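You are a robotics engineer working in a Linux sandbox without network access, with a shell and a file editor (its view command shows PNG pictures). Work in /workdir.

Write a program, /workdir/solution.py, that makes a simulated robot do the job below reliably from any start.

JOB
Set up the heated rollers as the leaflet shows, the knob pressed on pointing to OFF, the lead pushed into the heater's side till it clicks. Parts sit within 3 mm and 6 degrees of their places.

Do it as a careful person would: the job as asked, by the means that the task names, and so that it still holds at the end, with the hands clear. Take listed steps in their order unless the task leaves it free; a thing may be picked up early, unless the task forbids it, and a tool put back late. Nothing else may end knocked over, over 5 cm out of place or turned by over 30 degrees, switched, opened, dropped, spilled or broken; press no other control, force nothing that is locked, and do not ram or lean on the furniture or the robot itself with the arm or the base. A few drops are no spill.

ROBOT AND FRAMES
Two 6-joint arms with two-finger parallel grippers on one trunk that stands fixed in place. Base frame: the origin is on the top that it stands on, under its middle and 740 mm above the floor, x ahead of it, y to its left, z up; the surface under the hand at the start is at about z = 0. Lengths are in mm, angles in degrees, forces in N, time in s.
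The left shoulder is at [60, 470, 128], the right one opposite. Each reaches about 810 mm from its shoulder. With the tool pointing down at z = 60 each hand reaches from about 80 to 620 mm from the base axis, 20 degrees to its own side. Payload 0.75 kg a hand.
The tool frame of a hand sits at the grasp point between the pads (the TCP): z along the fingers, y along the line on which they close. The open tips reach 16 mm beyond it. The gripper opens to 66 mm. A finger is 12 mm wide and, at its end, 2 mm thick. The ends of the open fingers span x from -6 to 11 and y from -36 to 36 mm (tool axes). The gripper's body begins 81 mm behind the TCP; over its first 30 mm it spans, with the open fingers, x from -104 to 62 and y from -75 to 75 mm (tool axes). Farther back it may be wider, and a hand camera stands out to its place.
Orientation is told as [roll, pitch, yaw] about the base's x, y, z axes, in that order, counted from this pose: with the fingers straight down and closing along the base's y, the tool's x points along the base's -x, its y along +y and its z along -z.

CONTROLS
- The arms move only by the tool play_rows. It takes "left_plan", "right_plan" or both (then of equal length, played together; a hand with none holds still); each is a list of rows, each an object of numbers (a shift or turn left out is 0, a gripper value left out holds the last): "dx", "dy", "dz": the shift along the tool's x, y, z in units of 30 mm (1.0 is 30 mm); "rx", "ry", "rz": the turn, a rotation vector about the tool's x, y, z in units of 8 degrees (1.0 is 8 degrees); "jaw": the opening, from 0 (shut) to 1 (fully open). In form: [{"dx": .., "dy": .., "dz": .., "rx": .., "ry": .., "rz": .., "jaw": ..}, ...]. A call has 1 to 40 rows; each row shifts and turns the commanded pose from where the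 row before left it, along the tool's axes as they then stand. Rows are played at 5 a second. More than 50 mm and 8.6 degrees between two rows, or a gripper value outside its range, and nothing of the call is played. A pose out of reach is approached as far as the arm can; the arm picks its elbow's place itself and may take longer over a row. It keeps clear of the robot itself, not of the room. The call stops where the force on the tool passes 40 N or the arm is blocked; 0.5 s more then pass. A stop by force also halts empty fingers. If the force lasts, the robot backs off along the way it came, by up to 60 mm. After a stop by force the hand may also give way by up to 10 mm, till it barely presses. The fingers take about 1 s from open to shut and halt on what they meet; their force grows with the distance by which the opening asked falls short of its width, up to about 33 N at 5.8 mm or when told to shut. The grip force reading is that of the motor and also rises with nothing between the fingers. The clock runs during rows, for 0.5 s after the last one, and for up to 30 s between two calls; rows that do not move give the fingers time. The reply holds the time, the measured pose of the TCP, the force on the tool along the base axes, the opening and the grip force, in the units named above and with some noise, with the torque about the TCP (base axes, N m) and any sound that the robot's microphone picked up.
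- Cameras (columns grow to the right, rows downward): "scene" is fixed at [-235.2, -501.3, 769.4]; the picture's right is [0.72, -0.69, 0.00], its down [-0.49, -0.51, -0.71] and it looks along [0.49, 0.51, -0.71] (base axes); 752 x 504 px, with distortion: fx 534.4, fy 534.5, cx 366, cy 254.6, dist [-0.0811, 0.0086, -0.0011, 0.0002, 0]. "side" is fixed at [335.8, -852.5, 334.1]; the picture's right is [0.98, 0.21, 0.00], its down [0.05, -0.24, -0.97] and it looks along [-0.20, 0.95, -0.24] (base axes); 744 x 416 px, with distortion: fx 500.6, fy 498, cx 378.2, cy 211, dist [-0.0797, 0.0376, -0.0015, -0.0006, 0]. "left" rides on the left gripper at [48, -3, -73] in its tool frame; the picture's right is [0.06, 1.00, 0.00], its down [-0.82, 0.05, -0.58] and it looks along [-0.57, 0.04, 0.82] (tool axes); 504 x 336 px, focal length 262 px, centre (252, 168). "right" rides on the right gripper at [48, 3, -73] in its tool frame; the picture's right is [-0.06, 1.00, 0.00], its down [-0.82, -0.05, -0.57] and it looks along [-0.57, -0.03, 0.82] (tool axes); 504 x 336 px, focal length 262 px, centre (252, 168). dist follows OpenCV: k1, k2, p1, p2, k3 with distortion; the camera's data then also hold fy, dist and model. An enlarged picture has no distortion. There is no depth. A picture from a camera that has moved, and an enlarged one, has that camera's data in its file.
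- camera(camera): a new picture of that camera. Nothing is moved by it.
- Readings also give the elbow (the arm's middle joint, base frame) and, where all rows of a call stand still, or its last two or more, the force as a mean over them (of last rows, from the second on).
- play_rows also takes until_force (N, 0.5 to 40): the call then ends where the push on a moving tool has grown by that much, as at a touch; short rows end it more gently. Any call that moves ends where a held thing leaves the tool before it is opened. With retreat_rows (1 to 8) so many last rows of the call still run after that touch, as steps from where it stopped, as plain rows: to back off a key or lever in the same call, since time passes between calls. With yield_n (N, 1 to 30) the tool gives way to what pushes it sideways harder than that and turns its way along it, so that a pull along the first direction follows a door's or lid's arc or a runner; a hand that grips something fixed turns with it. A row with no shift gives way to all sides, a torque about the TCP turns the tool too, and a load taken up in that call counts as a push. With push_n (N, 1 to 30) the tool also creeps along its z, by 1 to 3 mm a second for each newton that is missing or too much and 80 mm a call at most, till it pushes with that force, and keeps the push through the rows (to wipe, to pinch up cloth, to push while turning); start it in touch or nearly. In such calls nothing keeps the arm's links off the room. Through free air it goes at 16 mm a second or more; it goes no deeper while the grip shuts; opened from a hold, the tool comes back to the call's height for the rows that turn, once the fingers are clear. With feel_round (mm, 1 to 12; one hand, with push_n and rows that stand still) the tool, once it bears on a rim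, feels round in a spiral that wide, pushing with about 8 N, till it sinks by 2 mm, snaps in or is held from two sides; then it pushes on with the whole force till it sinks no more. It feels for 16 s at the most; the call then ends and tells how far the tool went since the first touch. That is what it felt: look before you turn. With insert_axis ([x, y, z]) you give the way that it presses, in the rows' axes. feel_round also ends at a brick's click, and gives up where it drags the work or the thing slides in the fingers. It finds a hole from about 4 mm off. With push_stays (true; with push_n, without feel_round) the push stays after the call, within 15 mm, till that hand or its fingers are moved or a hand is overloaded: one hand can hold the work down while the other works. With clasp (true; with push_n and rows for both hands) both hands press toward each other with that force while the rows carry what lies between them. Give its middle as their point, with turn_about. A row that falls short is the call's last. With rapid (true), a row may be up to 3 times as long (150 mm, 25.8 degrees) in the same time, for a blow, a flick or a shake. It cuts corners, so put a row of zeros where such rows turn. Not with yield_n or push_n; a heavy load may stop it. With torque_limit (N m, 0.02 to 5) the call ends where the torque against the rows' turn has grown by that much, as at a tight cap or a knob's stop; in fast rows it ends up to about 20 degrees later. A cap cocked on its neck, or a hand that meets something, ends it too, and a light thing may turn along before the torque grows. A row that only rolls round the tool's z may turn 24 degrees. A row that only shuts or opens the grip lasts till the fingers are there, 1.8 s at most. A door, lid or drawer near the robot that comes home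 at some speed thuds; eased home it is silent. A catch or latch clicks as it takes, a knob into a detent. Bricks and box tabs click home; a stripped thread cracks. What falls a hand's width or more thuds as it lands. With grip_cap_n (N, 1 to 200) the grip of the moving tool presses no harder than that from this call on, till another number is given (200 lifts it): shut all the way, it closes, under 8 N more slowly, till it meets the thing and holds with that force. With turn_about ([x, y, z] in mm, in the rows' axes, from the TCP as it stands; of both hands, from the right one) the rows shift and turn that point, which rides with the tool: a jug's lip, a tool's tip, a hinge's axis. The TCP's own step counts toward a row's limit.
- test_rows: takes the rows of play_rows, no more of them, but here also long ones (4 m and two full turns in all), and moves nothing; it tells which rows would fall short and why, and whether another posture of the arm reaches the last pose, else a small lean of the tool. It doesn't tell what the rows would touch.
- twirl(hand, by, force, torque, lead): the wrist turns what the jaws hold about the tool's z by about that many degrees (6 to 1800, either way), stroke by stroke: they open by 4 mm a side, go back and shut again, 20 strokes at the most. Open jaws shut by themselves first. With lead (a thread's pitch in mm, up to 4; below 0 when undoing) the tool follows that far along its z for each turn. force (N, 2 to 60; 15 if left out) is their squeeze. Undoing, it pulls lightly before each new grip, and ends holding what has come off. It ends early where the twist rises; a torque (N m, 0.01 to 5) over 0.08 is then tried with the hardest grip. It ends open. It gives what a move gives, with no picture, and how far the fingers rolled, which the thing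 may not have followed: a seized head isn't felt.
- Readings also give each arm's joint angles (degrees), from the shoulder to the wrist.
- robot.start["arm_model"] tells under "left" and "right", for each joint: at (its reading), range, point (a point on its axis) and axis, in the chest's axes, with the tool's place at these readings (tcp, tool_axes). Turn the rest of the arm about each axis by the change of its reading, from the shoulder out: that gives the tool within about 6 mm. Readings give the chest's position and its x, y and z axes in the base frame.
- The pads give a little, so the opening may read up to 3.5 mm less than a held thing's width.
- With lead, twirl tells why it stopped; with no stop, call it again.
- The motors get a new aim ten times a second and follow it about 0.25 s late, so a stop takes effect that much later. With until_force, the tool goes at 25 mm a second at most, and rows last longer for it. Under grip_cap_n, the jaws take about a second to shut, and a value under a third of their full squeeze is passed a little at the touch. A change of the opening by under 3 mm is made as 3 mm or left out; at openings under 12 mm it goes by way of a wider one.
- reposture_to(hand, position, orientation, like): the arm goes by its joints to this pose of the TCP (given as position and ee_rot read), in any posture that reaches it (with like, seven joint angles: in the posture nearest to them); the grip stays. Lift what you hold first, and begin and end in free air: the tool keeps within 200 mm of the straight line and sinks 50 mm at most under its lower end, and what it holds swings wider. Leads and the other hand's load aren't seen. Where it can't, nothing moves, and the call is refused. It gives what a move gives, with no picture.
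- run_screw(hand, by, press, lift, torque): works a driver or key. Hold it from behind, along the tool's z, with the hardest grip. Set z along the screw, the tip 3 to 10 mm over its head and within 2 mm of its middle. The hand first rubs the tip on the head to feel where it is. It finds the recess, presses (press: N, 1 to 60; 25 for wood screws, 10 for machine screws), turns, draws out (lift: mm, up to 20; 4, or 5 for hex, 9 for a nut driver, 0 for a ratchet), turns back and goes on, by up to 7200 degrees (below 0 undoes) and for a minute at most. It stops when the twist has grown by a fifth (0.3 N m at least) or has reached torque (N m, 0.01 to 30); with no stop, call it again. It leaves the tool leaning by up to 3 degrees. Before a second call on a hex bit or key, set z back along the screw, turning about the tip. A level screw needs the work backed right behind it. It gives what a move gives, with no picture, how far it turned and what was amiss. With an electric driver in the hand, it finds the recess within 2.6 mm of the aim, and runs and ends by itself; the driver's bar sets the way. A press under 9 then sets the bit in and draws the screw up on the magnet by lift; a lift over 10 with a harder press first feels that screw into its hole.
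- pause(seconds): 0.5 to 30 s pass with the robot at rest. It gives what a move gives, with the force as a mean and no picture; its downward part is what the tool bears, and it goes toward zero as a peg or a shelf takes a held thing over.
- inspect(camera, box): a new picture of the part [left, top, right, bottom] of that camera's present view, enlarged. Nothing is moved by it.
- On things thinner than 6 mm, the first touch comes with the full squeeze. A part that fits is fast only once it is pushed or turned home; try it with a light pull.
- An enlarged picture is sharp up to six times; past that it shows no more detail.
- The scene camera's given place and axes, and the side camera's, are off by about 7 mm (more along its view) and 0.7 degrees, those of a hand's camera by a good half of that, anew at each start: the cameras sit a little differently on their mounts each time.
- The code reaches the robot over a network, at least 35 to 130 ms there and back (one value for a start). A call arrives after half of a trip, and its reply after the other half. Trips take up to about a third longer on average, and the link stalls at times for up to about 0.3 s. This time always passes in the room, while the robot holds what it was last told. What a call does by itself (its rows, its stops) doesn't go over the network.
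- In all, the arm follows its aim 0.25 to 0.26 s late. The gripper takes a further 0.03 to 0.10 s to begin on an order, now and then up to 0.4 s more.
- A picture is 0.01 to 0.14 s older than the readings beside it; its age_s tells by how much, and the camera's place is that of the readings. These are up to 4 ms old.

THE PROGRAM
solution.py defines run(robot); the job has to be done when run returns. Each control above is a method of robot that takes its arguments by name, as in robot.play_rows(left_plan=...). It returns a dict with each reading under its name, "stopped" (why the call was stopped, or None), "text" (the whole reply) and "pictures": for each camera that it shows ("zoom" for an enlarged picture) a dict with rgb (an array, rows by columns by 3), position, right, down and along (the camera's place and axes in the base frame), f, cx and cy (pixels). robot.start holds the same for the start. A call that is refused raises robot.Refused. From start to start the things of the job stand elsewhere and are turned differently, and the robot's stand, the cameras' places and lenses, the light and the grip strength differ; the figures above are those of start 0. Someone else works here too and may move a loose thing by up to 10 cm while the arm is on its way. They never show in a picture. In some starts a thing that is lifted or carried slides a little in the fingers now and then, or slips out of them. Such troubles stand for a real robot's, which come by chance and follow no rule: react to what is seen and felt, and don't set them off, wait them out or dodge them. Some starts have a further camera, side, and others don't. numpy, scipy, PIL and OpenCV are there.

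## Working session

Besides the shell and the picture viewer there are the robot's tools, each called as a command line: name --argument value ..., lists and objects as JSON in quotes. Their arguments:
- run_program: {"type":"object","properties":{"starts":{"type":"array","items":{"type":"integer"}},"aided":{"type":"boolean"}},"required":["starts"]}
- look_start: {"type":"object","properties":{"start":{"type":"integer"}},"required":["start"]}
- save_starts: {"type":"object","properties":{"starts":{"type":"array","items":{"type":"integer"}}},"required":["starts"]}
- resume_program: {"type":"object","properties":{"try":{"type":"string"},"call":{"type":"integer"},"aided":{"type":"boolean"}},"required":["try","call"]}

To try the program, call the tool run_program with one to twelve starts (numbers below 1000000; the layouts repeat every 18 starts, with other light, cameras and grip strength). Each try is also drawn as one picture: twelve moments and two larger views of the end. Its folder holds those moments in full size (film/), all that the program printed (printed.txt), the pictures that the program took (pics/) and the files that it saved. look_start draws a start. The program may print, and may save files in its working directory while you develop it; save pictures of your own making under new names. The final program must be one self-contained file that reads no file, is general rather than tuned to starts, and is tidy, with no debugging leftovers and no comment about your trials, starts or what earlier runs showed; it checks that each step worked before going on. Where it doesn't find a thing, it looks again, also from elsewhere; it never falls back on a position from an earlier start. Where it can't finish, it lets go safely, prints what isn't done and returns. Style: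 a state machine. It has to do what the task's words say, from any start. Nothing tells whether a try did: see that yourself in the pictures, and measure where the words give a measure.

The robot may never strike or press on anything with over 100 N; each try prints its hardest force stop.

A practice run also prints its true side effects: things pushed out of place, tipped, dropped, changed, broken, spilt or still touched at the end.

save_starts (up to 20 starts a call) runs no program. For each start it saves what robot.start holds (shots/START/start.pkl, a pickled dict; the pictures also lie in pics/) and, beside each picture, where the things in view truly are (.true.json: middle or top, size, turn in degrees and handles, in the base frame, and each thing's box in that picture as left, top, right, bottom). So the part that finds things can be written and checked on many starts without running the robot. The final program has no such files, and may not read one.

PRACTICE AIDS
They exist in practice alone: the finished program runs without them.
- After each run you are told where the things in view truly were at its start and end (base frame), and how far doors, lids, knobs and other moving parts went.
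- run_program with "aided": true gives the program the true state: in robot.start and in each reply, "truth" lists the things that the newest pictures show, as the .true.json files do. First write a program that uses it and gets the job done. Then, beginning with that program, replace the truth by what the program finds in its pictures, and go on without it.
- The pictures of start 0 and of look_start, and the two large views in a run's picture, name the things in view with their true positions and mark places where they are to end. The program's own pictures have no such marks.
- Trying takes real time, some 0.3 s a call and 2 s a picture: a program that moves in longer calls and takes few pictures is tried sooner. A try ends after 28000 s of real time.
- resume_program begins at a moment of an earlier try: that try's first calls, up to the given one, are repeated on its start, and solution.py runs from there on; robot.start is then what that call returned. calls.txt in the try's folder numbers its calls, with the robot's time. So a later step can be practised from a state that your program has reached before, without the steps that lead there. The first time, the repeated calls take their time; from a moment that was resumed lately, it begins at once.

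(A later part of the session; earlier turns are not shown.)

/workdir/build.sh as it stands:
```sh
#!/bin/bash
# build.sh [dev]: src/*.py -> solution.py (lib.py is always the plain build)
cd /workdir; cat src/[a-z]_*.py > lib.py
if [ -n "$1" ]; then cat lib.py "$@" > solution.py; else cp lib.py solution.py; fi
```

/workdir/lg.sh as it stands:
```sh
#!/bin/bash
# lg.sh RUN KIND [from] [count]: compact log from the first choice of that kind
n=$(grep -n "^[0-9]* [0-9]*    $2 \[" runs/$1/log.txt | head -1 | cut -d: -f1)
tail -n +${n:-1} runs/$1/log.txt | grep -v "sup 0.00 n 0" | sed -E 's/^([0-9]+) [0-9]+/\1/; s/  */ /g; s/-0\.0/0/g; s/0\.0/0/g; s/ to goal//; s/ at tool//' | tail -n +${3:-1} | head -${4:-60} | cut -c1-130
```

run_program --starts '[100,101,102,103,104,105,106,107,108,109,110,111]'

```text
start 100: the program ran to its end; ended at 637 s after 401 calls; force stops 0; side effects: none; picture: runs/023_start100/film.png
truly, at the start (base frame, mm): large heated roller middle [503.0, -65.0, 31.0], turned 44.0 degrees; large heated roller middle [91.0, 40.0, 31.0], turned 137.0 degrees; large heated roller middle [299.0, -73.0, 31.0], turned 111.0 degrees; medium heated roller middle [423.0, -84.0, 31.0], turned 123.0 degrees; medium heated roller middle [267.0, -146.0, 31.0], turned 7.0 degrees; small heated roller middle [351.0, -15.0, 31.0], turned 7.0 degrees; small heated roller middle [350.0, -216.0, 31.0], turned 60.0 degrees; small heated roller middle [174.0, -251.0, 31.0], turned -9.0 degrees; pin cup middle [172.0, 24.0, 25.0], turned 31.0 degrees; clear cover middle [368.0, 338.0, 53.0], turned -87.0 degrees; heat knob middle [99.0, 166.0, 9.0], turned -55.0 degrees; lead connector middle [213.0, -68.0, 8.0], turned 5.0 degrees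; roller heater middle [353.0, 120.0, 46.0], turned -90.0 degrees; heater lead middle [381.0, -224.0, 3.0]; wide-tooth comb middle [334.0, -342.0, 19.0], turned -90.0 degrees; wooden rest middle [333.0, -365.0, 8.0], turned -90.0 degrees
truly, at the end (base frame, mm): large heated roller middle [439.0, 62.0, 83.0], turned 67.0 degrees; large heated roller middle [440.0, 178.0, 83.0], turned -160.0 degrees; large heated roller middle [440.0, 120.0, 83.0], turned 136.0 degrees; medium heated roller middle [381.0, 62.0, 83.0], turned 117.0 degrees; medium heated roller middle [381.0, 177.0, 83.0], turned 40.0 degrees; small heated roller middle [323.0, 178.0, 83.0], turned 23.0 degrees; small heated roller middle [323.0, 62.0, 83.0], turned 78.0 degrees; small heated roller middle [323.0, 120.0, 83.0], turned 99.0 degrees; pin cup middle [382.0, 120.0, 77.0], turned 60.0 degrees; clear cover middle [382.0, 119.0, 97.0], turned -90.0 degrees; heat knob middle [246.0, 70.0, 53.0], turned -90.0 degrees; lead connector middle [258.0, 7.0, 24.0], turned 0.0 degrees; coconut oil bottle middle [378.0, -480.0, 54.0], turned -90.0 degrees; oil cap middle [278.0, -485.0, 22.0], turned 90.0 degrees; dripper nozzle middle [278.0, -402.0, 22.0], turned 90.0 degrees; wide-tooth comb middle [334.0, -342.0, 19.0], turned -90.0 degrees
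All parts are in their places.

start 101: the program ran to its end; ended at 609 s after 398 calls; force stops 0; side effects: none; picture: runs/023_start101/film.png
truly, at the start (base frame, mm): large heated roller middle [388.0, -46.0, 31.0], turned 133.0 degrees; large heated roller middle [325.0, -200.0, 31.0], turned 81.0 degrees; large heated roller middle [154.0, 102.0, 31.0], turned 102.0 degrees; medium heated roller middle [111.0, 18.0, 31.0], turned 168.0 degrees; medium heated roller middle [166.0, 40.0, 31.0], turned -108.0 degrees; small heated roller middle [162.0, -17.0, 31.0], turned -89.0 degrees; small heated roller middle [456.0, -149.0, 31.0], turned 86.0 degrees; small heated roller middle [379.0, -117.0, 31.0], turned 31.0 degrees; pin cup middle [318.0, -72.0, 25.0], turned 75.0 degrees; clear cover middle [386.0, 433.0, 53.0], turned -160.0 degrees; heat knob middle [141.0, 251.0, 9.0], turned -105.0 degrees; lead connector middle [231.0, -88.0, 8.0], turned 1.0 degrees; roller heater middle [353.0, 120.0, 46.0], turned -90.0 degrees; roller leaflet middle [632.0, 140.0, 133.0], turned -90.0 degrees; heater lead middle [390.0, -255.0, 3.0]; wide-tooth comb middle [334.0, -342.0, 19.0], turned -90.0 degrees
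truly, at the end (base frame, mm): large heated roller middle [440.0, 178.0, 83.0], turned 149.0 degrees; large heated roller middle [439.0, 63.0, 83.0], turned 117.0 degrees; large heated roller middle [439.0, 120.0, 83.0], turned 148.0 degrees; medium heated roller middle [381.0, 62.0, 83.0], turned -113.0 degrees; medium heated roller middle [381.0, 178.0, 83.0], turned -35.0 degrees; small heated roller middle [323.0, 178.0, 83.0], turned -38.0 degrees; small heated roller middle [323.0, 121.0, 83.0], turned 117.0 degrees; small heated roller middle [323.0, 63.0, 83.0], turned 49.0 degrees; pin cup middle [381.0, 120.0, 77.0], turned 99.0 degrees; clear cover middle [381.0, 120.0, 97.0], turned 180.0 degrees; heat knob middle [246.0, 70.0, 53.0], turned -90.0 degrees; lead connector middle [258.0, 7.0, 24.0], turned 0.0 degrees; coconut oil bottle middle [378.0, -480.0, 54.0], turned -90.0 degrees; oil cap middle [278.0, -485.0, 22.0], turned 90.0 degrees; dripper nozzle middle [278.0, -402.0, 22.0], turned 90.0 degrees; wide-tooth comb middle [334.0, -342.0, 19.0], turned -90.0 degrees
All parts are in their places.

start 102: the program ran to its end; ended at 686 s after 425 calls; force stops 0; side effects: none; picture: runs/023_start102/film.png
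truly, at the start (base frame, mm): large heated roller middle [483.0, -107.0, 31.0], turned -100.0 degrees; large heated roller middle [82.0, 26.0, 31.0], turned 106.0 degrees; large heated roller middle [162.0, -165.0, 31.0], turned 26.0 degrees; medium heated roller middle [408.0, -138.0, 31.0], turned 122.0 degrees; medium heated roller middle [291.0, -185.0, 31.0], turned 90.0 degrees; small heated roller middle [326.0, -87.0, 31.0], turned 155.0 degrees; small heated roller middle [453.0, -267.0, 31.0], turned 68.0 degrees; small heated roller middle [331.0, -138.0, 31.0], turned 101.0 degrees; pin cup middle [154.0, 34.0, 25.0], turned -64.0 degrees; clear cover middle [365.0, 329.0, 53.0], turned -126.0 degrees; heat knob middle [197.0, 238.0, 9.0], turned 41.0 degrees; lead connector middle [278.0, -73.0, 8.0], turned -3.0 degrees; roller heater middle [353.0, 70.0, 46.0], turned -90.0 degrees; heater lead middle [426.0, -249.0, 3.0]; wide-tooth comb middle [334.0, -392.0, 19.0], turned -90.0 degrees; wooden rest middle [333.0, -415.0, 8.0], turned -90.0 degrees
truly, at the end (base frame, mm): large heated roller middle [439.0, 13.0, 83.0], turned -83.0 degrees; large heated roller middle [439.0, 70.0, 83.0], turned -164.0 degrees; large heated roller middle [439.0, 128.0, 83.0], turned 58.0 degrees; medium heated roller middle [381.0, 128.0, 83.0], turned 174.0 degrees; medium heated roller middle [381.0, 13.0, 83.0], turned 75.0 degrees; small heated roller middle [323.0, 128.0, 83.0], turned 166.0 degrees; small heated roller middle [323.0, 71.0, 83.0], turned 102.0 degrees; small heated roller middle [323.0, 13.0, 83.0], turned 89.0 degrees; pin cup middle [381.0, 70.0, 77.0], turned -80.0 degrees; clear cover middle [381.0, 70.0, 97.0], turned 180.0 degrees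; heat knob middle [246.0, 20.0, 53.0], turned -92.0 degrees; lead connector middle [258.0, -44.0, 24.0], turned 0.0 degrees; dripper nozzle middle [278.0, -452.0, 22.0], turned 90.0 degrees; coconut oil bottle middle [378.0, -530.0, 54.0], turned -90.0 degrees; oil cap middle [278.0, -535.0, 22.0], turned 90.0 degrees; wide-tooth comb middle [334.0, -392.0, 19.0], turned -90.0 degrees
All parts are in their places.

start 103: the program ran to its end; ended at 693 s after 441 calls; force stops 0; side effects: none; picture: runs/023_start103/film.png
truly, at the start (base frame, mm): large heated roller middle [472.0, -95.0, 31.0], turned 103.0 degrees; large heated roller middle [403.0, -108.0, 31.0], turned -101.0 degrees; large heated roller middle [335.0, -186.0, 31.0], turned 108.0 degrees; medium heated roller middle [262.0, -254.0, 31.0], turned 91.0 degrees; medium heated roller middle [343.0, -110.0, 31.0], turned 22.0 degrees; small heated roller middle [246.0, -123.0, 31.0], turned 164.0 degrees; small heated roller middle [199.0, -246.0, 31.0], turned -101.0 degrees; small heated roller middle [171.0, 55.0, 31.0], turned 56.0 degrees; pin cup middle [100.0, -131.0, 25.0], turned 73.0 degrees; clear cover middle [429.0, 387.0, 53.0], turned 36.0 degrees; heat knob middle [130.0, 202.0, 9.0], turned -71.0 degrees; lead connector middle [175.0, -114.0, 8.0], turned -11.0 degrees; roller heater middle [353.0, 70.0, 46.0], turned -90.0 degrees; heater lead middle [307.0, -309.0, 3.0]; wide-tooth comb middle [334.0, -392.0, 19.0], turned -90.0 degrees; roller leaflet middle [626.0, 72.0, 133.0], turned -92.0 degrees
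truly, at the end (base frame, mm): large heated roller middle [439.0, 70.0, 83.0], turned 114.0 degrees; large heated roller middle [439.0, 128.0, 83.0], turned -37.0 degrees; large heated roller middle [439.0, 13.0, 83.0], turned 104.0 degrees; medium heated roller middle [382.0, 12.0, 83.0], turned 112.0 degrees; medium heated roller middle [381.0, 129.0, 83.0], turned 41.0 degrees; small heated roller middle [323.0, 71.0, 83.0], turned 159.0 degrees; small heated roller middle [323.0, 12.0, 83.0], turned -108.0 degrees; small heated roller middle [323.0, 129.0, 83.0], turned 99.0 degrees; pin cup middle [381.0, 70.0, 77.0], turned 112.0 degrees; clear cover middle [381.0, 70.0, 97.0], turned 0.0 degrees; heat knob middle [246.0, 20.0, 53.0], turned -90.0 degrees; lead connector middle [258.0, -43.0, 24.0], turned 0.0 degrees; dripper nozzle middle [278.0, -452.0, 22.0], turned 90.0 degrees; coconut oil bottle middle [378.0, -530.0, 54.0], turned -90.0 degrees; oil cap middle [278.0, -535.0, 22.0], turned 90.0 degrees; wide-tooth comb middle [334.0, -392.0, 19.0], turned -90.0 degrees
All parts are in their places.

start 104: the program ran to its end; ended at 627 s after 396 calls; force stops 0; side effects: none; picture: runs/023_start104/film.png
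truly, at the start (base frame, mm): large heated roller middle [413.0, -174.0, 31.0], turned -99.0 degrees; large heated roller middle [342.0, -326.0, 31.0], turned 92.0 degrees; large heated roller middle [285.0, -245.0, 31.0], turned 97.0 degrees; medium heated roller middle [470.0, -155.0, 31.0], turned 81.0 degrees; medium heated roller middle [192.0, -304.0, 31.0], turned -137.0 degrees; small heated roller middle [363.0, -385.0, 31.0], turned -179.0 degrees; small heated roller middle [536.0, -230.0, 31.0], turned 88.0 degrees; small heated roller middle [83.0, -92.0, 31.0], turned -102.0 degrees; pin cup middle [180.0, -67.0, 25.0], turned 62.0 degrees; clear cover middle [343.0, 321.0, 53.0], turned -159.0 degrees; heat knob middle [143.0, -1.0, 9.0], turned 59.0 degrees; lead connector middle [103.0, -204.0, 8.0], turned 3.0 degrees; roller heater middle [353.0, 20.0, 46.0], turned -90.0 degrees; heater lead middle [327.0, -342.0, 3.0]; roller leaflet middle [619.0, 145.0, 133.0], turned -89.0 degrees; mains plug middle [533.0, -334.0, 21.0], turned -87.0 degrees
truly, at the end (base frame, mm): large heated roller middle [439.0, 20.0, 83.0], turned -134.0 degrees; large heated roller middle [439.0, 78.0, 83.0], turned -117.0 degrees; large heated roller middle [439.0, -38.0, 83.0], turned 105.0 degrees; medium heated roller middle [381.0, 78.0, 83.0], turned 104.0 degrees; medium heated roller middle [381.0, -38.0, 83.0], turned -149.0 degrees; small heated roller middle [323.0, -38.0, 83.0], turned -148.0 degrees; small heated roller middle [324.0, 78.0, 83.0], turned 118.0 degrees; small heated roller middle [323.0, 20.0, 83.0], turned -127.0 degrees; pin cup middle [380.0, 20.0, 77.0], turned 52.0 degrees; clear cover middle [380.0, 21.0, 97.0], turned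 -180.0 degrees; heat knob middle [246.0, -30.0, 53.0], turned -90.0 degrees; lead connector middle [258.0, -93.0, 24.0], turned 0.0 degrees; wide-tooth comb middle [334.0, -442.0, 19.0], turned -90.0 degrees; dripper nozzle middle [278.0, -502.0, 22.0], turned 90.0 degrees; wooden rest middle [333.0, -465.0, 8.0], turned -90.0 degrees; coconut oil bottle middle [378.0, -580.0, 54.0], turned -90.0 degrees
All parts are in their places.

start 105: the program ran to its end; ended at 631 s after 406 calls; force stops 0; side effects: none; picture: runs/023_start105/film.png
truly, at the start (base frame, mm): large heated roller middle [415.0, -87.0, 31.0], turned 116.0 degrees; large heated roller middle [39.0, -111.0, 31.0], turned 68.0 degrees; large heated roller middle [146.0, 79.0, 31.0], turned 160.0 degrees; medium heated roller middle [510.0, -166.0, 31.0], turned 65.0 degrees; medium heated roller middle [161.0, -20.0, 31.0], turned 126.0 degrees; small heated roller middle [478.0, -92.0, 31.0], turned 21.0 degrees; small heated roller middle [515.0, -257.0, 31.0], turned 121.0 degrees; small heated roller middle [341.0, -135.0, 31.0], turned 50.0 degrees; pin cup middle [321.0, -68.0, 25.0], turned 91.0 degrees; clear cover middle [308.0, 404.0, 53.0], turned 96.0 degrees; heat knob middle [189.0, 228.0, 9.0], turned 166.0 degrees; lead connector middle [236.0, -140.0, 8.0], turned 0.0 degrees; roller heater middle [353.0, 70.0, 46.0], turned -90.0 degrees; heater lead middle [392.0, -309.0, 3.0]; wide-tooth comb middle [334.0, -392.0, 19.0], turned -90.0 degrees; wooden rest middle [333.0, -415.0, 8.0], turned -90.0 degrees
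truly, at the end (base frame, mm): large heated roller middle [439.0, 12.0, 83.0], turned 134.0 degrees; large heated roller middle [439.0, 128.0, 83.0], turned 178.0 degrees; large heated roller middle [439.0, 70.0, 83.0], turned -155.0 degrees; medium heated roller middle [381.0, 12.0, 83.0], turned 85.0 degrees; medium heated roller middle [381.0, 128.0, 83.0], turned 153.0 degrees; small heated roller middle [323.0, 128.0, 83.0], turned 56.0 degrees; small heated roller middle [323.0, 69.0, 83.0], turned 155.0 degrees; small heated roller middle [323.0, 12.0, 83.0], turned 36.0 degrees; pin cup middle [381.0, 70.0, 77.0], turned 60.0 degrees; clear cover middle [381.0, 70.0, 97.0], turned 90.0 degrees; heat knob middle [246.0, 20.0, 53.0], turned -90.0 degrees; lead connector middle [258.0, -44.0, 24.0], turned 0.0 degrees; dripper nozzle middle [278.0, -452.0, 22.0], turned 90.0 degrees; coconut oil bottle middle [378.0, -530.0, 54.0], turned -90.0 degrees; wide-tooth comb middle [334.0, -392.0, 19.0], turned -90.0 degrees; oil cap middle [278.0, -535.0, 22.0], turned 90.0 degrees
All parts are in their places.

start 106: the program ran to its end; ended at 619 s after 410 calls; force stops 0; side effects: none; picture: runs/023_start106/film.png
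truly, at the start (base frame, mm): large heated roller middle [367.0, -164.0, 31.0], turned -172.0 degrees; large heated roller middle [126.0, 49.0, 31.0], turned -180.0 degrees; large heated roller middle [138.0, -231.0, 31.0], turned 104.0 degrees; medium heated roller middle [171.0, -160.0, 31.0], turned 97.0 degrees; medium heated roller middle [360.0, -233.0, 31.0], turned 104.0 degrees; small heated roller middle [170.0, -77.0, 31.0], turned -127.0 degrees; small heated roller middle [352.0, -280.0, 31.0], turned 89.0 degrees; small heated roller middle [170.0, -26.0, 31.0], turned 38.0 degrees; pin cup middle [329.0, -105.0, 25.0], turned -168.0 degrees; clear cover middle [386.0, 327.0, 53.0], turned 62.0 degrees; heat knob middle [155.0, 295.0, 9.0], turned -69.0 degrees; lead connector middle [243.0, -132.0, 8.0], turned -1.0 degrees; roller heater middle [353.0, 70.0, 46.0], turned -90.0 degrees; heater lead middle [396.0, -304.0, 3.0]; wide-tooth comb middle [334.0, -392.0, 19.0], turned -90.0 degrees; wooden rest middle [333.0, -415.0, 8.0], turned -90.0 degrees
truly, at the end (base frame, mm): large heated roller middle [439.0, 12.0, 83.0], turned -165.0 degrees; large heated roller middle [440.0, 128.0, 83.0], turned -106.0 degrees; large heated roller middle [439.0, 70.0, 83.0], turned 159.0 degrees; medium heated roller middle [381.0, 128.0, 83.0], turned 136.0 degrees; medium heated roller middle [381.0, 12.0, 83.0], turned 72.0 degrees; small heated roller middle [323.0, 128.0, 83.0], turned -88.0 degrees; small heated roller middle [323.0, 12.0, 83.0], turned 98.0 degrees; small heated roller middle [323.0, 70.0, 83.0], turned 68.0 degrees; pin cup middle [381.0, 71.0, 77.0], turned 178.0 degrees; clear cover middle [382.0, 71.0, 97.0], turned 0.0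 degrees; heat knob middle [246.0, 20.0, 53.0], turned -90.0 degrees; lead connector middle [258.0, -43.0, 24.0], turned 0.0 degrees; dripper nozzle middle [278.0, -452.0, 22.0], turned 90.0 degrees; coconut oil bottle middle [378.0, -530.0, 54.0], turned -90.0 degrees; oil cap middle [278.0, -535.0, 22.0], turned 90.0 degrees; wide-tooth comb middle [334.0, -392.0, 19.0], turned -90.0 degrees
All parts are in their places.

start 107: the program ran to its end; ended at 610 s after 399 calls; force stops 0; side effects: none; picture: runs/023_start107/film.png
truly, at the start (base frame, mm): large heated roller middle [409.0, -29.0, 31.0], turned 81.0 degrees; large heated roller middle [371.0, -125.0, 31.0], turned 95.0 degrees; large heated roller middle [181.0, -37.0, 31.0], turned 69.0 degrees; medium heated roller middle [257.0, -34.0, 31.0], turned -95.0 degrees; medium heated roller middle [304.0, -114.0, 31.0], turned 88.0 degrees; small heated roller middle [127.0, 94.0, 31.0], turned -67.0 degrees; small heated roller middle [465.0, -227.0, 31.0], turned 114.0 degrees; small heated roller middle [320.0, -23.0, 31.0], turned 90.0 degrees; pin cup middle [493.0, -49.0, 25.0], turned 97.0 degrees; clear cover middle [307.0, 394.0, 53.0], turned -151.0 degrees; heat knob middle [108.0, 179.0, 9.0], turned -75.0 degrees; lead connector middle [85.0, -81.0, 8.0], turned 14.0 degrees; roller heater middle [353.0, 120.0, 46.0], turned -90.0 degrees; heater lead middle [278.0, -206.0, 3.0]; roller leaflet middle [632.0, 140.0, 133.0], turned -90.0 degrees; mains plug middle [532.0, -125.0, 21.0], turned -76.0 degrees
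truly, at the end (base frame, mm): large heated roller middle [439.0, 178.0, 83.0], turned 86.0 degrees; large heated roller middle [439.0, 62.0, 83.0], turned 160.0 degrees; large heated roller middle [439.0, 120.0, 83.0], turned 125.0 degrees; medium heated roller middle [381.0, 62.0, 83.0], turned -61.0 degrees; medium heated roller middle [381.0, 178.0, 83.0], turned 105.0 degrees; small heated roller middle [323.0, 120.0, 83.0], turned -26.0 degrees; small heated roller middle [323.0, 62.0, 83.0], turned 143.0 degrees; small heated roller middle [323.0, 178.0, 83.0], turned 112.0 degrees; pin cup middle [381.0, 120.0, 77.0], turned 104.0 degrees; clear cover middle [381.0, 119.0, 97.0], turned 180.0 degrees; heat knob middle [246.0, 70.0, 53.0], turned -91.0 degrees; lead connector middle [258.0, 6.0, 24.0], turned 0.0 degrees; coconut oil bottle middle [378.0, -480.0, 54.0], turned -90.0 degrees; oil cap middle [278.0, -485.0, 22.0], turned 90.0 degrees; dripper nozzle middle [278.0, -402.0, 22.0], turned 90.0 degrees; wide-tooth comb middle [334.0, -342.0, 19.0], turned -90.0 degrees
All parts are in their places.

start 108: the program ran to its end; ended at 743 s after 492 calls; force stops 0; side effects: none; picture: runs/023_start108/film.png
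truly, at the start (base frame, mm): large heated roller middle [442.0, -233.0, 31.0], turned -61.0 degrees; large heated roller middle [315.0, -348.0, 31.0], turned 55.0 degrees; large heated roller middle [297.0, -241.0, 31.0], turned 76.0 degrees; medium heated roller middle [82.0, -237.0, 31.0], turned 108.0 degrees; medium heated roller middle [273.0, -180.0, 31.0], turned -72.0 degrees; small heated roller middle [177.0, -142.0, 31.0], turned -103.0 degrees; small heated roller middle [467.0, -165.0, 31.0], turned -106.0 degrees; small heated roller middle [352.0, -272.0, 31.0], turned 88.0 degrees; pin cup middle [365.0, -208.0, 25.0], turned -98.0 degrees; clear cover middle [314.0, 233.0, 53.0], turned -98.0 degrees; heat knob middle [134.0, 179.0, 9.0], turned 162.0 degrees; lead connector middle [232.0, -252.0, 8.0], turned 9.0 degrees; roller heater middle [353.0, -30.0, 46.0], turned -90.0 degrees; heater lead middle [410.0, -396.0, 3.0]; roller leaflet middle [632.0, -10.0, 133.0], turned -90.0 degrees; wide-tooth comb middle [334.0, -492.0, 19.0], turned -90.0 degrees
truly, at the end (base frame, mm): large heated roller middle [440.0, 28.0, 83.0], turned -39.0 degrees; large heated roller middle [439.0, -29.0, 83.0], turned 89.0 degrees; large heated roller middle [440.0, -88.0, 83.0], turned 113.0 degrees; medium heated roller middle [381.0, -88.0, 83.0], turned 29.0 degrees; medium heated roller middle [381.0, 29.0, 83.0], turned -79.0 degrees; small heated roller middle [323.0, -30.0, 83.0], turned -135.0 degrees; small heated roller middle [323.0, -88.0, 83.0], turned -98.0 degrees; small heated roller middle [323.0, 29.0, 83.0], turned 96.0 degrees; pin cup middle [382.0, -29.0, 77.0], turned -106.0 degrees; clear cover middle [381.0, -30.0, 97.0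], turned -90.0 degrees; heat knob middle [246.0, -80.0, 53.0], turned -92.0 degrees; lead connector middle [258.0, -143.0, 24.0], turned 0.0 degrees; wide-tooth comb middle [334.0, -492.0, 19.0], turned -90.0 degrees; dripper nozzle middle [278.0, -552.0, 22.0], turned 90.0 degrees; wooden rest middle [333.0, -515.0, 8.0], turned -90.0 degrees; drinking straw middle [353.0, 690.0, 84.0], turned 90.0 degrees
Setback: the lead does not click home
Setback: the lead does not click home
Setback: the lead does not click home
All parts are in their places.

start 109: the program ran to its end; ended at 648 s after 413 calls; force stops 0; side effects: none; picture: runs/023_start109/film.png
truly, at the start (base frame, mm): large heated roller middle [131.0, -71.0, 31.0], turned -153.0 degrees; large heated roller middle [261.0, -243.0, 31.0], turned 100.0 degrees; large heated roller middle [142.0, -181.0, 31.0], turned 0.0 degrees; medium heated roller middle [389.0, -230.0, 31.0], turned 91.0 degrees; medium heated roller middle [80.0, -246.0, 31.0], turned 74.0 degrees; small heated roller middle [334.0, -170.0, 31.0], turned -86.0 degrees; small heated roller middle [343.0, -329.0, 31.0], turned 71.0 degrees; small heated roller middle [353.0, -128.0, 31.0], turned 90.0 degrees; pin cup middle [435.0, -132.0, 25.0], turned -63.0 degrees; clear cover middle [284.0, 333.0, 53.0], turned 168.0 degrees; heat knob middle [91.0, -6.0, 9.0], turned -14.0 degrees; lead connector middle [51.0, -146.0, 8.0], turned 1.0 degrees; roller heater middle [303.0, 20.0, 46.0], turned -90.0 degrees; roller leaflet middle [582.0, 40.0, 133.0], turned -90.0 degrees; heater lead middle [210.0, -314.0, 3.0]; mains plug middle [475.0, -294.0, 21.0], turned -89.0 degrees
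truly, at the end (base frame, mm): large heated roller middle [389.0, 78.0, 83.0], turned -138.0 degrees; large heated roller middle [390.0, -38.0, 83.0], turned 114.0 degrees; large heated roller middle [389.0, 20.0, 83.0], turned -27.0 degrees; medium heated roller middle [331.0, 79.0, 83.0], turned 117.0 degrees; medium heated roller middle [332.0, -38.0, 83.0], turned -16.0 degrees; small heated roller middle [273.0, 78.0, 83.0], turned -75.0 degrees; small heated roller middle [273.0, -38.0, 83.0], turned 128.0 degrees; small heated roller middle [273.0, 21.0, 83.0], turned 110.0 degrees; pin cup middle [331.0, 19.0, 77.0], turned -33.0 degrees; clear cover middle [332.0, 19.0, 97.0], turned 180.0 degrees; heat knob middle [196.0, -30.0, 53.0], turned -89.0 degrees; lead connector middle [208.0, -94.0, 24.0], turned 0.0 degrees; wide-tooth comb middle [284.0, -442.0, 19.0], turned -90.0 degrees; coconut oil bottle middle [328.0, -580.0, 54.0], turned -90.0 degrees; dripper nozzle middle [228.0, -502.0, 22.0], turned 90.0 degrees; wooden rest middle [283.0, -465.0, 8.0], turned -90.0 degrees
All parts are in their places.

start 110: the program ran to its end; ended at 684 s after 431 calls; force stops 0; side effects: none; picture: runs/023_start110/film.png
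truly, at the start (base frame, mm): large heated roller middle [423.0, -114.0, 31.0], turned 96.0 degrees; large heated roller middle [435.0, -260.0, 31.0], turned 98.0 degrees; large heated roller middle [254.0, -192.0, 31.0], turned 97.0 degrees; medium heated roller middle [313.0, -128.0, 31.0], turned -105.0 degrees; medium heated roller middle [156.0, -249.0, 31.0], turned 104.0 degrees; small heated roller middle [420.0, -181.0, 31.0], turned -97.0 degrees; small heated roller middle [479.0, -81.0, 31.0], turned 163.0 degrees; small heated roller middle [75.0, -129.0, 31.0], turned 123.0 degrees; pin cup middle [124.0, 76.0, 25.0], turned -22.0 degrees; clear cover middle [303.0, 383.0, 53.0], turned -10.0 degrees; heat knob middle [170.0, 188.0, 9.0], turned -132.0 degrees; lead connector middle [253.0, -99.0, 8.0], turned 0.0 degrees; roller heater middle [353.0, 70.0, 46.0], turned -90.0 degrees; heater lead middle [400.0, -257.0, 4.0]; roller leaflet middle [623.0, 109.0, 133.0], turned -86.0 degrees; wide-tooth comb middle [334.0, -392.0, 19.0], turned -90.0 degrees
truly, at the end (base frame, mm): large heated roller middle [439.0, 70.0, 83.0], turned 45.0 degrees; large heated roller middle [439.0, 12.0, 83.0], turned 134.0 degrees; large heated roller middle [440.0, 128.0, 83.0], turned 148.0 degrees; medium heated roller middle [381.0, 128.0, 83.0], turned -85.0 degrees; medium heated roller middle [381.0, 12.0, 83.0], turned 81.0 degrees; small heated roller middle [323.0, 12.0, 83.0], turned -98.0 degrees; small heated roller middle [323.0, 71.0, 83.0], turned 175.0 degrees; small heated roller middle [323.0, 128.0, 83.0], turned 173.0 degrees; pin cup middle [382.0, 70.0, 77.0], turned 8.0 degrees; clear cover middle [381.0, 70.0, 97.0], turned 0.0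 degrees; heat knob middle [246.0, 20.0, 53.0], turned -90.0 degrees; lead connector middle [258.0, -43.0, 24.0], turned 0.0 degrees; dripper nozzle middle [278.0, -452.0, 22.0], turned 90.0 degrees; coconut oil bottle middle [378.0, -530.0, 54.0], turned -90.0 degrees; oil cap middle [278.0, -535.0, 22.0], turned 90.0 degrees; wide-tooth comb middle [334.0, -392.0, 19.0], turned -90.0 degrees
All parts are in their places.

start 111: the program ran to its end; ended at 611 s after 398 calls; force stops 0; side effects: none; picture: runs/023_start111/film.png
truly, at the start (base frame, mm): large heated roller middle [380.0, -112.0, 31.0], turned -115.0 degrees; large heated roller middle [315.0, -179.0, 31.0], turned 93.0 degrees; large heated roller middle [131.0, 62.0, 31.0], turned -30.0 degrees; medium heated roller middle [391.0, -185.0, 31.0], turned 110.0 degrees; medium heated roller middle [80.0, -145.0, 31.0], turned 99.0 degrees; small heated roller middle [107.0, -43.0, 31.0], turned 179.0 degrees; small heated roller middle [459.0, -198.0, 31.0], turned 87.0 degrees; small heated roller middle [511.0, -156.0, 31.0], turned 149.0 degrees; pin cup middle [112.0, 231.0, 25.0], turned 119.0 degrees; clear cover middle [382.0, 294.0, 53.0], turned 89.0 degrees; heat knob middle [188.0, 262.0, 9.0], turned -160.0 degrees; lead connector middle [298.0, -93.0, 8.0], turned -5.0 degrees; roller heater middle [353.0, 70.0, 46.0], turned -90.0 degrees; heater lead middle [436.0, -276.0, 3.0]; wide-tooth comb middle [334.0, -392.0, 19.0], turned -90.0 degrees; roller leaflet middle [618.0, 161.0, 133.0], turned -93.0 degrees
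truly, at the end (base frame, mm): large heated roller middle [439.0, 128.0, 83.0], turned -100.0 degrees; large heated roller middle [439.0, 13.0, 83.0], turned 99.0 degrees; large heated roller middle [439.0, 70.0, 83.0], turned 14.0 degrees; medium heated roller middle [381.0, 12.0, 83.0], turned 108.0 degrees; medium heated roller middle [381.0, 128.0, 83.0], turned 133.0 degrees; small heated roller middle [323.0, 128.0, 83.0], turned -147.0 degrees; small heated roller middle [323.0, 12.0, 83.0], turned 90.0 degrees; small heated roller middle [323.0, 70.0, 83.0], turned 172.0 degrees; pin cup middle [381.0, 70.0, 77.0], turned 155.0 degrees; clear cover middle [381.0, 71.0, 97.0], turned 90.0 degrees; heat knob middle [246.0, 20.0, 53.0], turned -90.0 degrees; lead connector middle [258.0, -43.0, 24.0], turned 0.0 degrees; dripper nozzle middle [278.0, -452.0, 22.0], turned 90.0 degrees; coconut oil bottle middle [378.0, -530.0, 54.0], turned -90.0 degrees; wide-tooth comb middle [334.0, -392.0, 19.0], turned -90.0 degrees; oil cap middle [278.0, -535.0, 22.0], turned 90.0 degrees
All parts are in their places.
```

```bash
cd /workdir; cp solution.py old/solution_023_final.py; ls runs/023_start108 runs/023_start108/pics | tail -42 | grep -v json | tr '\n' ' '; tail -110 runs/023_start108/calls.txt | awk '{printf "%s:%s%s ", $1,$2,substr($4,1,1)}'
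```

```text
381_left.png 384_left.png 390_left.png 395_left.png 400_right.png 402_right.png 409_right.png 411_right.png 419_right.png 436_right.png 444_right.png 464_right.png 471_right.png 474_right.png 476_right.png 484_right.png 486_right.png 493_right.png 511_right.png 518_right.png 536_right.png 383:560.2p 384:561.4p 385:562.3p 386:563.7p 387:565.3p 388:566.9p 389:568.4p 390:569.4p 391:570.8p 392:571.6r 393:578.0p 394:579.3p 395:581.7p 396:581.8c 397:582.6r 398:584.0p 399:590.4p 400:592.9p 401:594.1p 402:595.9p 403:596.0c 404:597.5p 405:599.5p 406:601.3p 407:602.5p 408:603.6p 409:604.6p 410:606.0p 411:607.6p 412:609.0p 413:610.4p 414:611.3p 415:612.7p 416:614.1p 417:614.9r 418:621.3p 419:622.6p 420:625.0p 421:626.4p 422:626.5c 423:628.1p 424:629.6p 425:630.6p 426:631.6p 427:633.8p 428:635.1p 429:635.2c 430:637.7p 431:638.5r 432:638.5c 433:641.3p 434:641.4c 435:642.6p 436:643.9p 437:645.3p 438:646.3p 439:647.3p 440:648.6p 441:648.7c 442:651.1p 443:651.2c 444:652.0r 445:653.4p 446:659.8p 447:662.5p 448:663.7p 449:665.5p 450:665.5c 451:667.3p 452:669.5p 453:671.3p 454:672.5p 455:673.6p 456:675.2p 457:676.8p 458:678.4p 459:679.8p 460:680.7p 461:682.1p 462:683.5p 463:684.3r 464:690.7p 465:692.0p 466:694.4p 467:694.5c 468:695.3r 469:696.7p 470:703.0p 471:705.8p 472:707.0p 473:708.8p 474:708.8c 475:710.4p 476:712.4p 477:714.2p 478:715.4p 479:717.1p 480:718.5p 481:719.9p 482:721.5p 483:722.8p 484:724.2p 485:725.2p 486:726.1p 487:728.3p 488:729.5p 489:735.9p 490:737.2p 491:737.3c 492:742.5p 
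```

View /workdir/runs/023_start108/film.png

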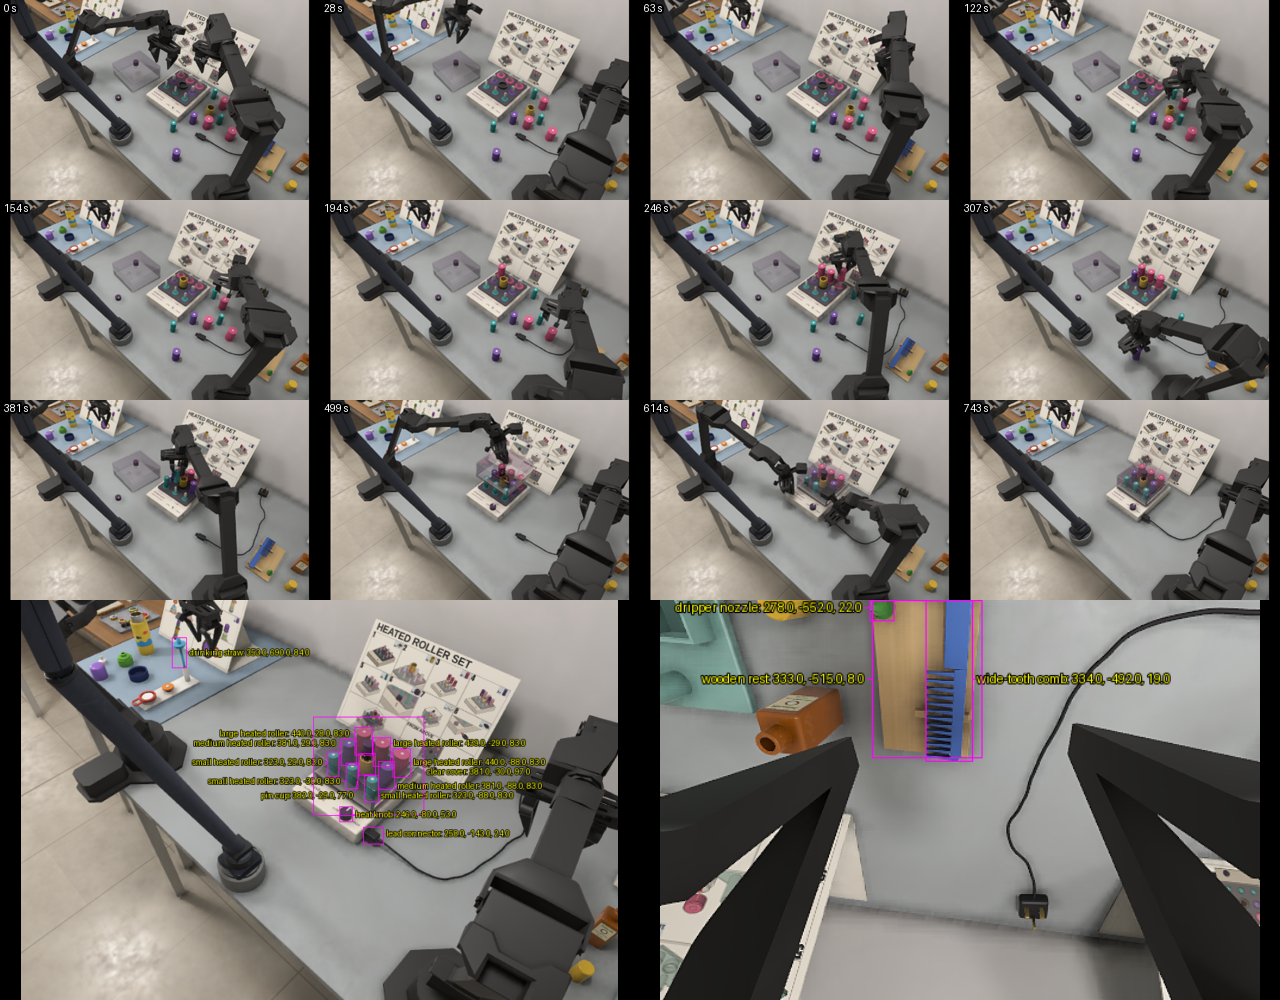

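```bash
cd /workdir && ./build.sh dev.py dev2.py; cat ld.sh
```

```text
#!/bin/bash
for r in runs/$1_start*; do r=${r#runs/}; echo -n "== ${r#*start} $(./lg.sh $r lead 1 1 | grep -o 'tilt [0-9]*') "; ./lg.sh $r lead 1 2000 | awk '/CARRY/{f=1} f' | awk '/RELEASE|RECOVER/{exit} {print}' | grep -E "fit_held|push|HEARD" | sed -E 's/^[0-9]+ //; s/ lag.*F/ F/; s/\] \[[^]]*\]$/]/; s/fit_held lead sup/H/; s/seen.*//; s/HEARD.*/SNAP/; s/push //; s/F \[(-?[0-9]+)[.0-9]* (-?[0-9]+)[.0-9]* (-?[0-9]+)[.0-9]*\]/F\1,\2,\3/' | tr '\n' ' '; echo; done 2>&1 | cut -c1-460
```

run_program --starts '[108,72,73,77]' --aided true

```text
start 108: the program ran to its end; ended at 578 s after 397 calls; force stops 0; side effects: none; picture: runs/024_start108/film.png
truly, at the start (base frame, mm): large heated roller middle [442.0, -233.0, 31.0], turned -61.0 degrees; large heated roller middle [315.0, -348.0, 31.0], turned 55.0 degrees; large heated roller middle [297.0, -241.0, 31.0], turned 76.0 degrees; medium heated roller middle [82.0, -237.0, 31.0], turned 108.0 degrees; medium heated roller middle [273.0, -180.0, 31.0], turned -72.0 degrees; small heated roller middle [177.0, -142.0, 31.0], turned -103.0 degrees; small heated roller middle [467.0, -165.0, 31.0], turned -106.0 degrees; small heated roller middle [352.0, -272.0, 31.0], turned 88.0 degrees; pin cup middle [365.0, -208.0, 25.0], turned -98.0 degrees; clear cover middle [314.0, 233.0, 53.0], turned -98.0 degrees; heat knob middle [134.0, 179.0, 9.0], turned 162.0 degrees; lead connector middle [232.0, -252.0, 8.0], turned 9.0 degrees; roller heater middle [353.0, -30.0, 46.0], turned -90.0 degrees; heater lead middle [410.0, -396.0, 3.0]; roller leaflet middle [632.0, -10.0, 133.0], turned -90.0 degrees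; wide-tooth comb middle [334.0, -492.0, 19.0], turned -90.0 degrees
truly, at the end (base frame, mm): large heated roller middle [439.0, 29.0, 83.0], turned -44.0 degrees; large heated roller middle [439.0, -30.0, 83.0], turned 75.0 degrees; large heated roller middle [440.0, -88.0, 83.0], turned 77.0 degrees; medium heated roller middle [381.0, -87.0, 83.0], turned 22.0 degrees; medium heated roller middle [381.0, 29.0, 83.0], turned -76.0 degrees; small heated roller middle [323.0, -88.0, 83.0], turned -125.0 degrees; small heated roller middle [323.0, 29.0, 83.0], turned -97.0 degrees; small heated roller middle [323.0, -30.0, 83.0], turned 102.0 degrees; pin cup middle [381.0, -30.0, 77.0], turned -101.0 degrees; clear cover middle [380.0, -30.0, 97.0], turned -90.0 degrees; heat knob middle [246.0, -80.0, 53.0], turned -89.0 degrees; lead connector middle [258.0, -143.0, 24.0], turned 0.0 degrees; wide-tooth comb middle [334.0, -492.0, 19.0], turned -90.0 degrees; dripper nozzle middle [278.0, -552.0, 22.0], turned 90.0 degrees; wooden rest middle [333.0, -515.0, 8.0], turned -90.0 degrees; coconut oil bottle middle [378.0, -630.0, 54.0], turned -90.0 degrees
All parts are in their places.

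start 72: the program ran to its end; ended at 578 s after 396 calls; force stops 0; side effects: none; picture: runs/024_start72/film.png
truly, at the start (base frame, mm): large heated roller middle [442.0, -233.0, 31.0], turned -61.0 degrees; large heated roller middle [315.0, -348.0, 31.0], turned 55.0 degrees; large heated roller middle [297.0, -241.0, 31.0], turned 76.0 degrees; medium heated roller middle [83.0, -237.0, 31.0], turned 108.0 degrees; medium heated roller middle [273.0, -180.0, 31.0], turned -72.0 degrees; small heated roller middle [177.0, -142.0, 31.0], turned -103.0 degrees; small heated roller middle [467.0, -165.0, 31.0], turned -106.0 degrees; small heated roller middle [352.0, -272.0, 31.0], turned 88.0 degrees; pin cup middle [365.0, -208.0, 25.0], turned -98.0 degrees; clear cover middle [314.0, 233.0, 53.0], turned -98.0 degrees; heat knob middle [134.0, 179.0, 9.0], turned 162.0 degrees; lead connector middle [232.0, -252.0, 8.0], turned 9.0 degrees; roller heater middle [353.0, -30.0, 46.0], turned -90.0 degrees; heater lead middle [411.0, -396.0, 3.0]; wide-tooth comb middle [334.0, -492.0, 19.0], turned -90.0 degrees; wooden rest middle [333.0, -515.0, 8.0], turned -90.0 degrees
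truly, at the end (base frame, mm): large heated roller middle [439.0, 29.0, 83.0], turned -43.0 degrees; large heated roller middle [440.0, -30.0, 83.0], turned 82.0 degrees; large heated roller middle [439.0, -87.0, 83.0], turned 161.0 degrees; medium heated roller middle [381.0, -88.0, 83.0], turned 23.0 degrees; medium heated roller middle [381.0, 28.0, 83.0], turned -77.0 degrees; small heated roller middle [323.0, -88.0, 83.0], turned -134.0 degrees; small heated roller middle [323.0, 28.0, 83.0], turned -93.0 degrees; small heated roller middle [323.0, -29.0, 83.0], turned 93.0 degrees; pin cup middle [381.0, -30.0, 77.0], turned -97.0 degrees; clear cover middle [380.0, -30.0, 97.0], turned -90.0 degrees; heat knob middle [246.0, -80.0, 53.0], turned -90.0 degrees; lead connector middle [258.0, -144.0, 24.0], turned 0.0 degrees; wide-tooth comb middle [334.0, -492.0, 19.0], turned -90.0 degrees; dripper nozzle middle [278.0, -552.0, 22.0], turned 90.0 degrees; wooden rest middle [333.0, -515.0, 8.0], turned -90.0 degrees; drinking straw middle [353.0, 690.0, 84.0], turned 90.0 degrees
All parts are in their places.

start 73: the program ran to its end; ended at 636 s after 426 calls; force stops 0; side effects: none; picture: runs/024_start73/film.png
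truly, at the start (base frame, mm): large heated roller middle [131.0, -71.0, 31.0], turned -153.0 degrees; large heated roller middle [261.0, -243.0, 31.0], turned 100.0 degrees; large heated roller middle [142.0, -181.0, 31.0], turned 0.0 degrees; medium heated roller middle [389.0, -230.0, 31.0], turned 91.0 degrees; medium heated roller middle [80.0, -246.0, 31.0], turned 74.0 degrees; small heated roller middle [334.0, -170.0, 31.0], turned -86.0 degrees; small heated roller middle [343.0, -329.0, 31.0], turned 71.0 degrees; small heated roller middle [353.0, -128.0, 31.0], turned 90.0 degrees; pin cup middle [435.0, -132.0, 25.0], turned -63.0 degrees; clear cover middle [284.0, 333.0, 53.0], turned 168.0 degrees; heat knob middle [91.0, -6.0, 9.0], turned -14.0 degrees; lead connector middle [51.0, -146.0, 8.0], turned 1.0 degrees; roller heater middle [303.0, 20.0, 46.0], turned -90.0 degrees; roller leaflet middle [582.0, 40.0, 133.0], turned -90.0 degrees; heater lead middle [210.0, -314.0, 3.0]; mains plug middle [475.0, -294.0, 21.0], turned -89.0 degrees
truly, at the end (base frame, mm): large heated roller middle [389.0, 78.0, 83.0], turned -139.0 degrees; large heated roller middle [390.0, -38.0, 83.0], turned 111.0 degrees; large heated roller middle [389.0, 20.0, 83.0], turned -26.0 degrees; medium heated roller middle [331.0, 78.0, 83.0], turned 117.0 degrees; medium heated roller middle [331.0, -38.0, 83.0], turned -13.0 degrees; small heated roller middle [273.0, 78.0, 83.0], turned -75.0 degrees; small heated roller middle [273.0, 20.0, 83.0], turned 124.0 degrees; small heated roller middle [273.0, -38.0, 83.0], turned 124.0 degrees; pin cup middle [332.0, 21.0, 77.0], turned -31.0 degrees; clear cover middle [331.0, 19.0, 97.0], turned -180.0 degrees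; heat knob middle [196.0, -30.0, 53.0], turned -90.0 degrees; lead connector middle [208.0, -93.0, 24.0], turned 0.0 degrees; wide-tooth comb middle [284.0, -442.0, 19.0], turned -90.0 degrees; coconut oil bottle middle [328.0, -580.0, 54.0], turned -90.0 degrees; dripper nozzle middle [228.0, -502.0, 22.0], turned 90.0 degrees; wooden rest middle [283.0, -465.0, 8.0], turned -90.0 degrees
All parts are in their places.

start 77: the program ran to its end; ended at 597 s after 402 calls; force stops 0; side effects: none; picture: runs/024_start77/film.png
truly, at the start (base frame, mm): large heated roller middle [358.0, -187.0, 31.0], turned 141.0 degrees; large heated roller middle [435.0, -177.0, 31.0], turned -98.0 degrees; large heated roller middle [310.0, -277.0, 31.0], turned 98.0 degrees; medium heated roller middle [430.0, -264.0, 31.0], turned 83.0 degrees; medium heated roller middle [116.0, -284.0, 31.0], turned 155.0 degrees; small heated roller middle [138.0, -213.0, 31.0], turned -145.0 degrees; small heated roller middle [222.0, -205.0, 31.0], turned 18.0 degrees; small heated roller middle [274.0, -216.0, 31.0], turned 24.0 degrees; pin cup middle [124.0, -83.0, 25.0], turned -74.0 degrees; clear cover middle [307.0, 219.0, 53.0], turned -92.0 degrees; heat knob middle [124.0, 7.0, 9.0], turned 38.0 degrees; lead connector middle [178.0, -318.0, 8.0], turned 17.0 degrees; roller heater middle [303.0, -30.0, 46.0], turned -90.0 degrees; heater lead middle [364.0, -411.0, 3.0]; roller leaflet middle [582.0, -10.0, 133.0], turned -90.0 degrees; wide-tooth comb middle [284.0, -492.0, 19.0], turned -90.0 degrees
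truly, at the end (base frame, mm): large heated roller middle [390.0, 28.0, 83.0], turned 153.0 degrees; large heated roller middle [389.0, -87.0, 83.0], turned -80.0 degrees; large heated roller middle [389.0, -29.0, 83.0], turned 100.0 degrees; medium heated roller middle [331.0, 28.0, 83.0], turned 98.0 degrees; medium heated roller middle [331.0, -88.0, 83.0], turned 77.0 degrees; small heated roller middle [273.0, 28.0, 83.0], turned -133.0 degrees; small heated roller middle [273.0, -87.0, 83.0], turned 9.0 degrees; small heated roller middle [273.0, -29.0, 83.0], turned 46.0 degrees; pin cup middle [330.0, -30.0, 77.0], turned -99.0 degrees; clear cover middle [330.0, -31.0, 97.0], turned -90.0 degrees; heat knob middle [196.0, -80.0, 53.0], turned -89.0 degrees; lead connector middle [208.0, -143.0, 24.0], turned 0.0 degrees; wide-tooth comb middle [283.0, -492.0, 19.0], turned -90.0 degrees; wooden rest middle [283.0, -515.0, 8.0], turned -90.0 degrees; dripper nozzle middle [228.0, -552.0, 22.0], turned 90.0 degrees; drinking straw middle [303.0, 690.0, 84.0], turned 90.0 degrees
All parts are in their places.
```

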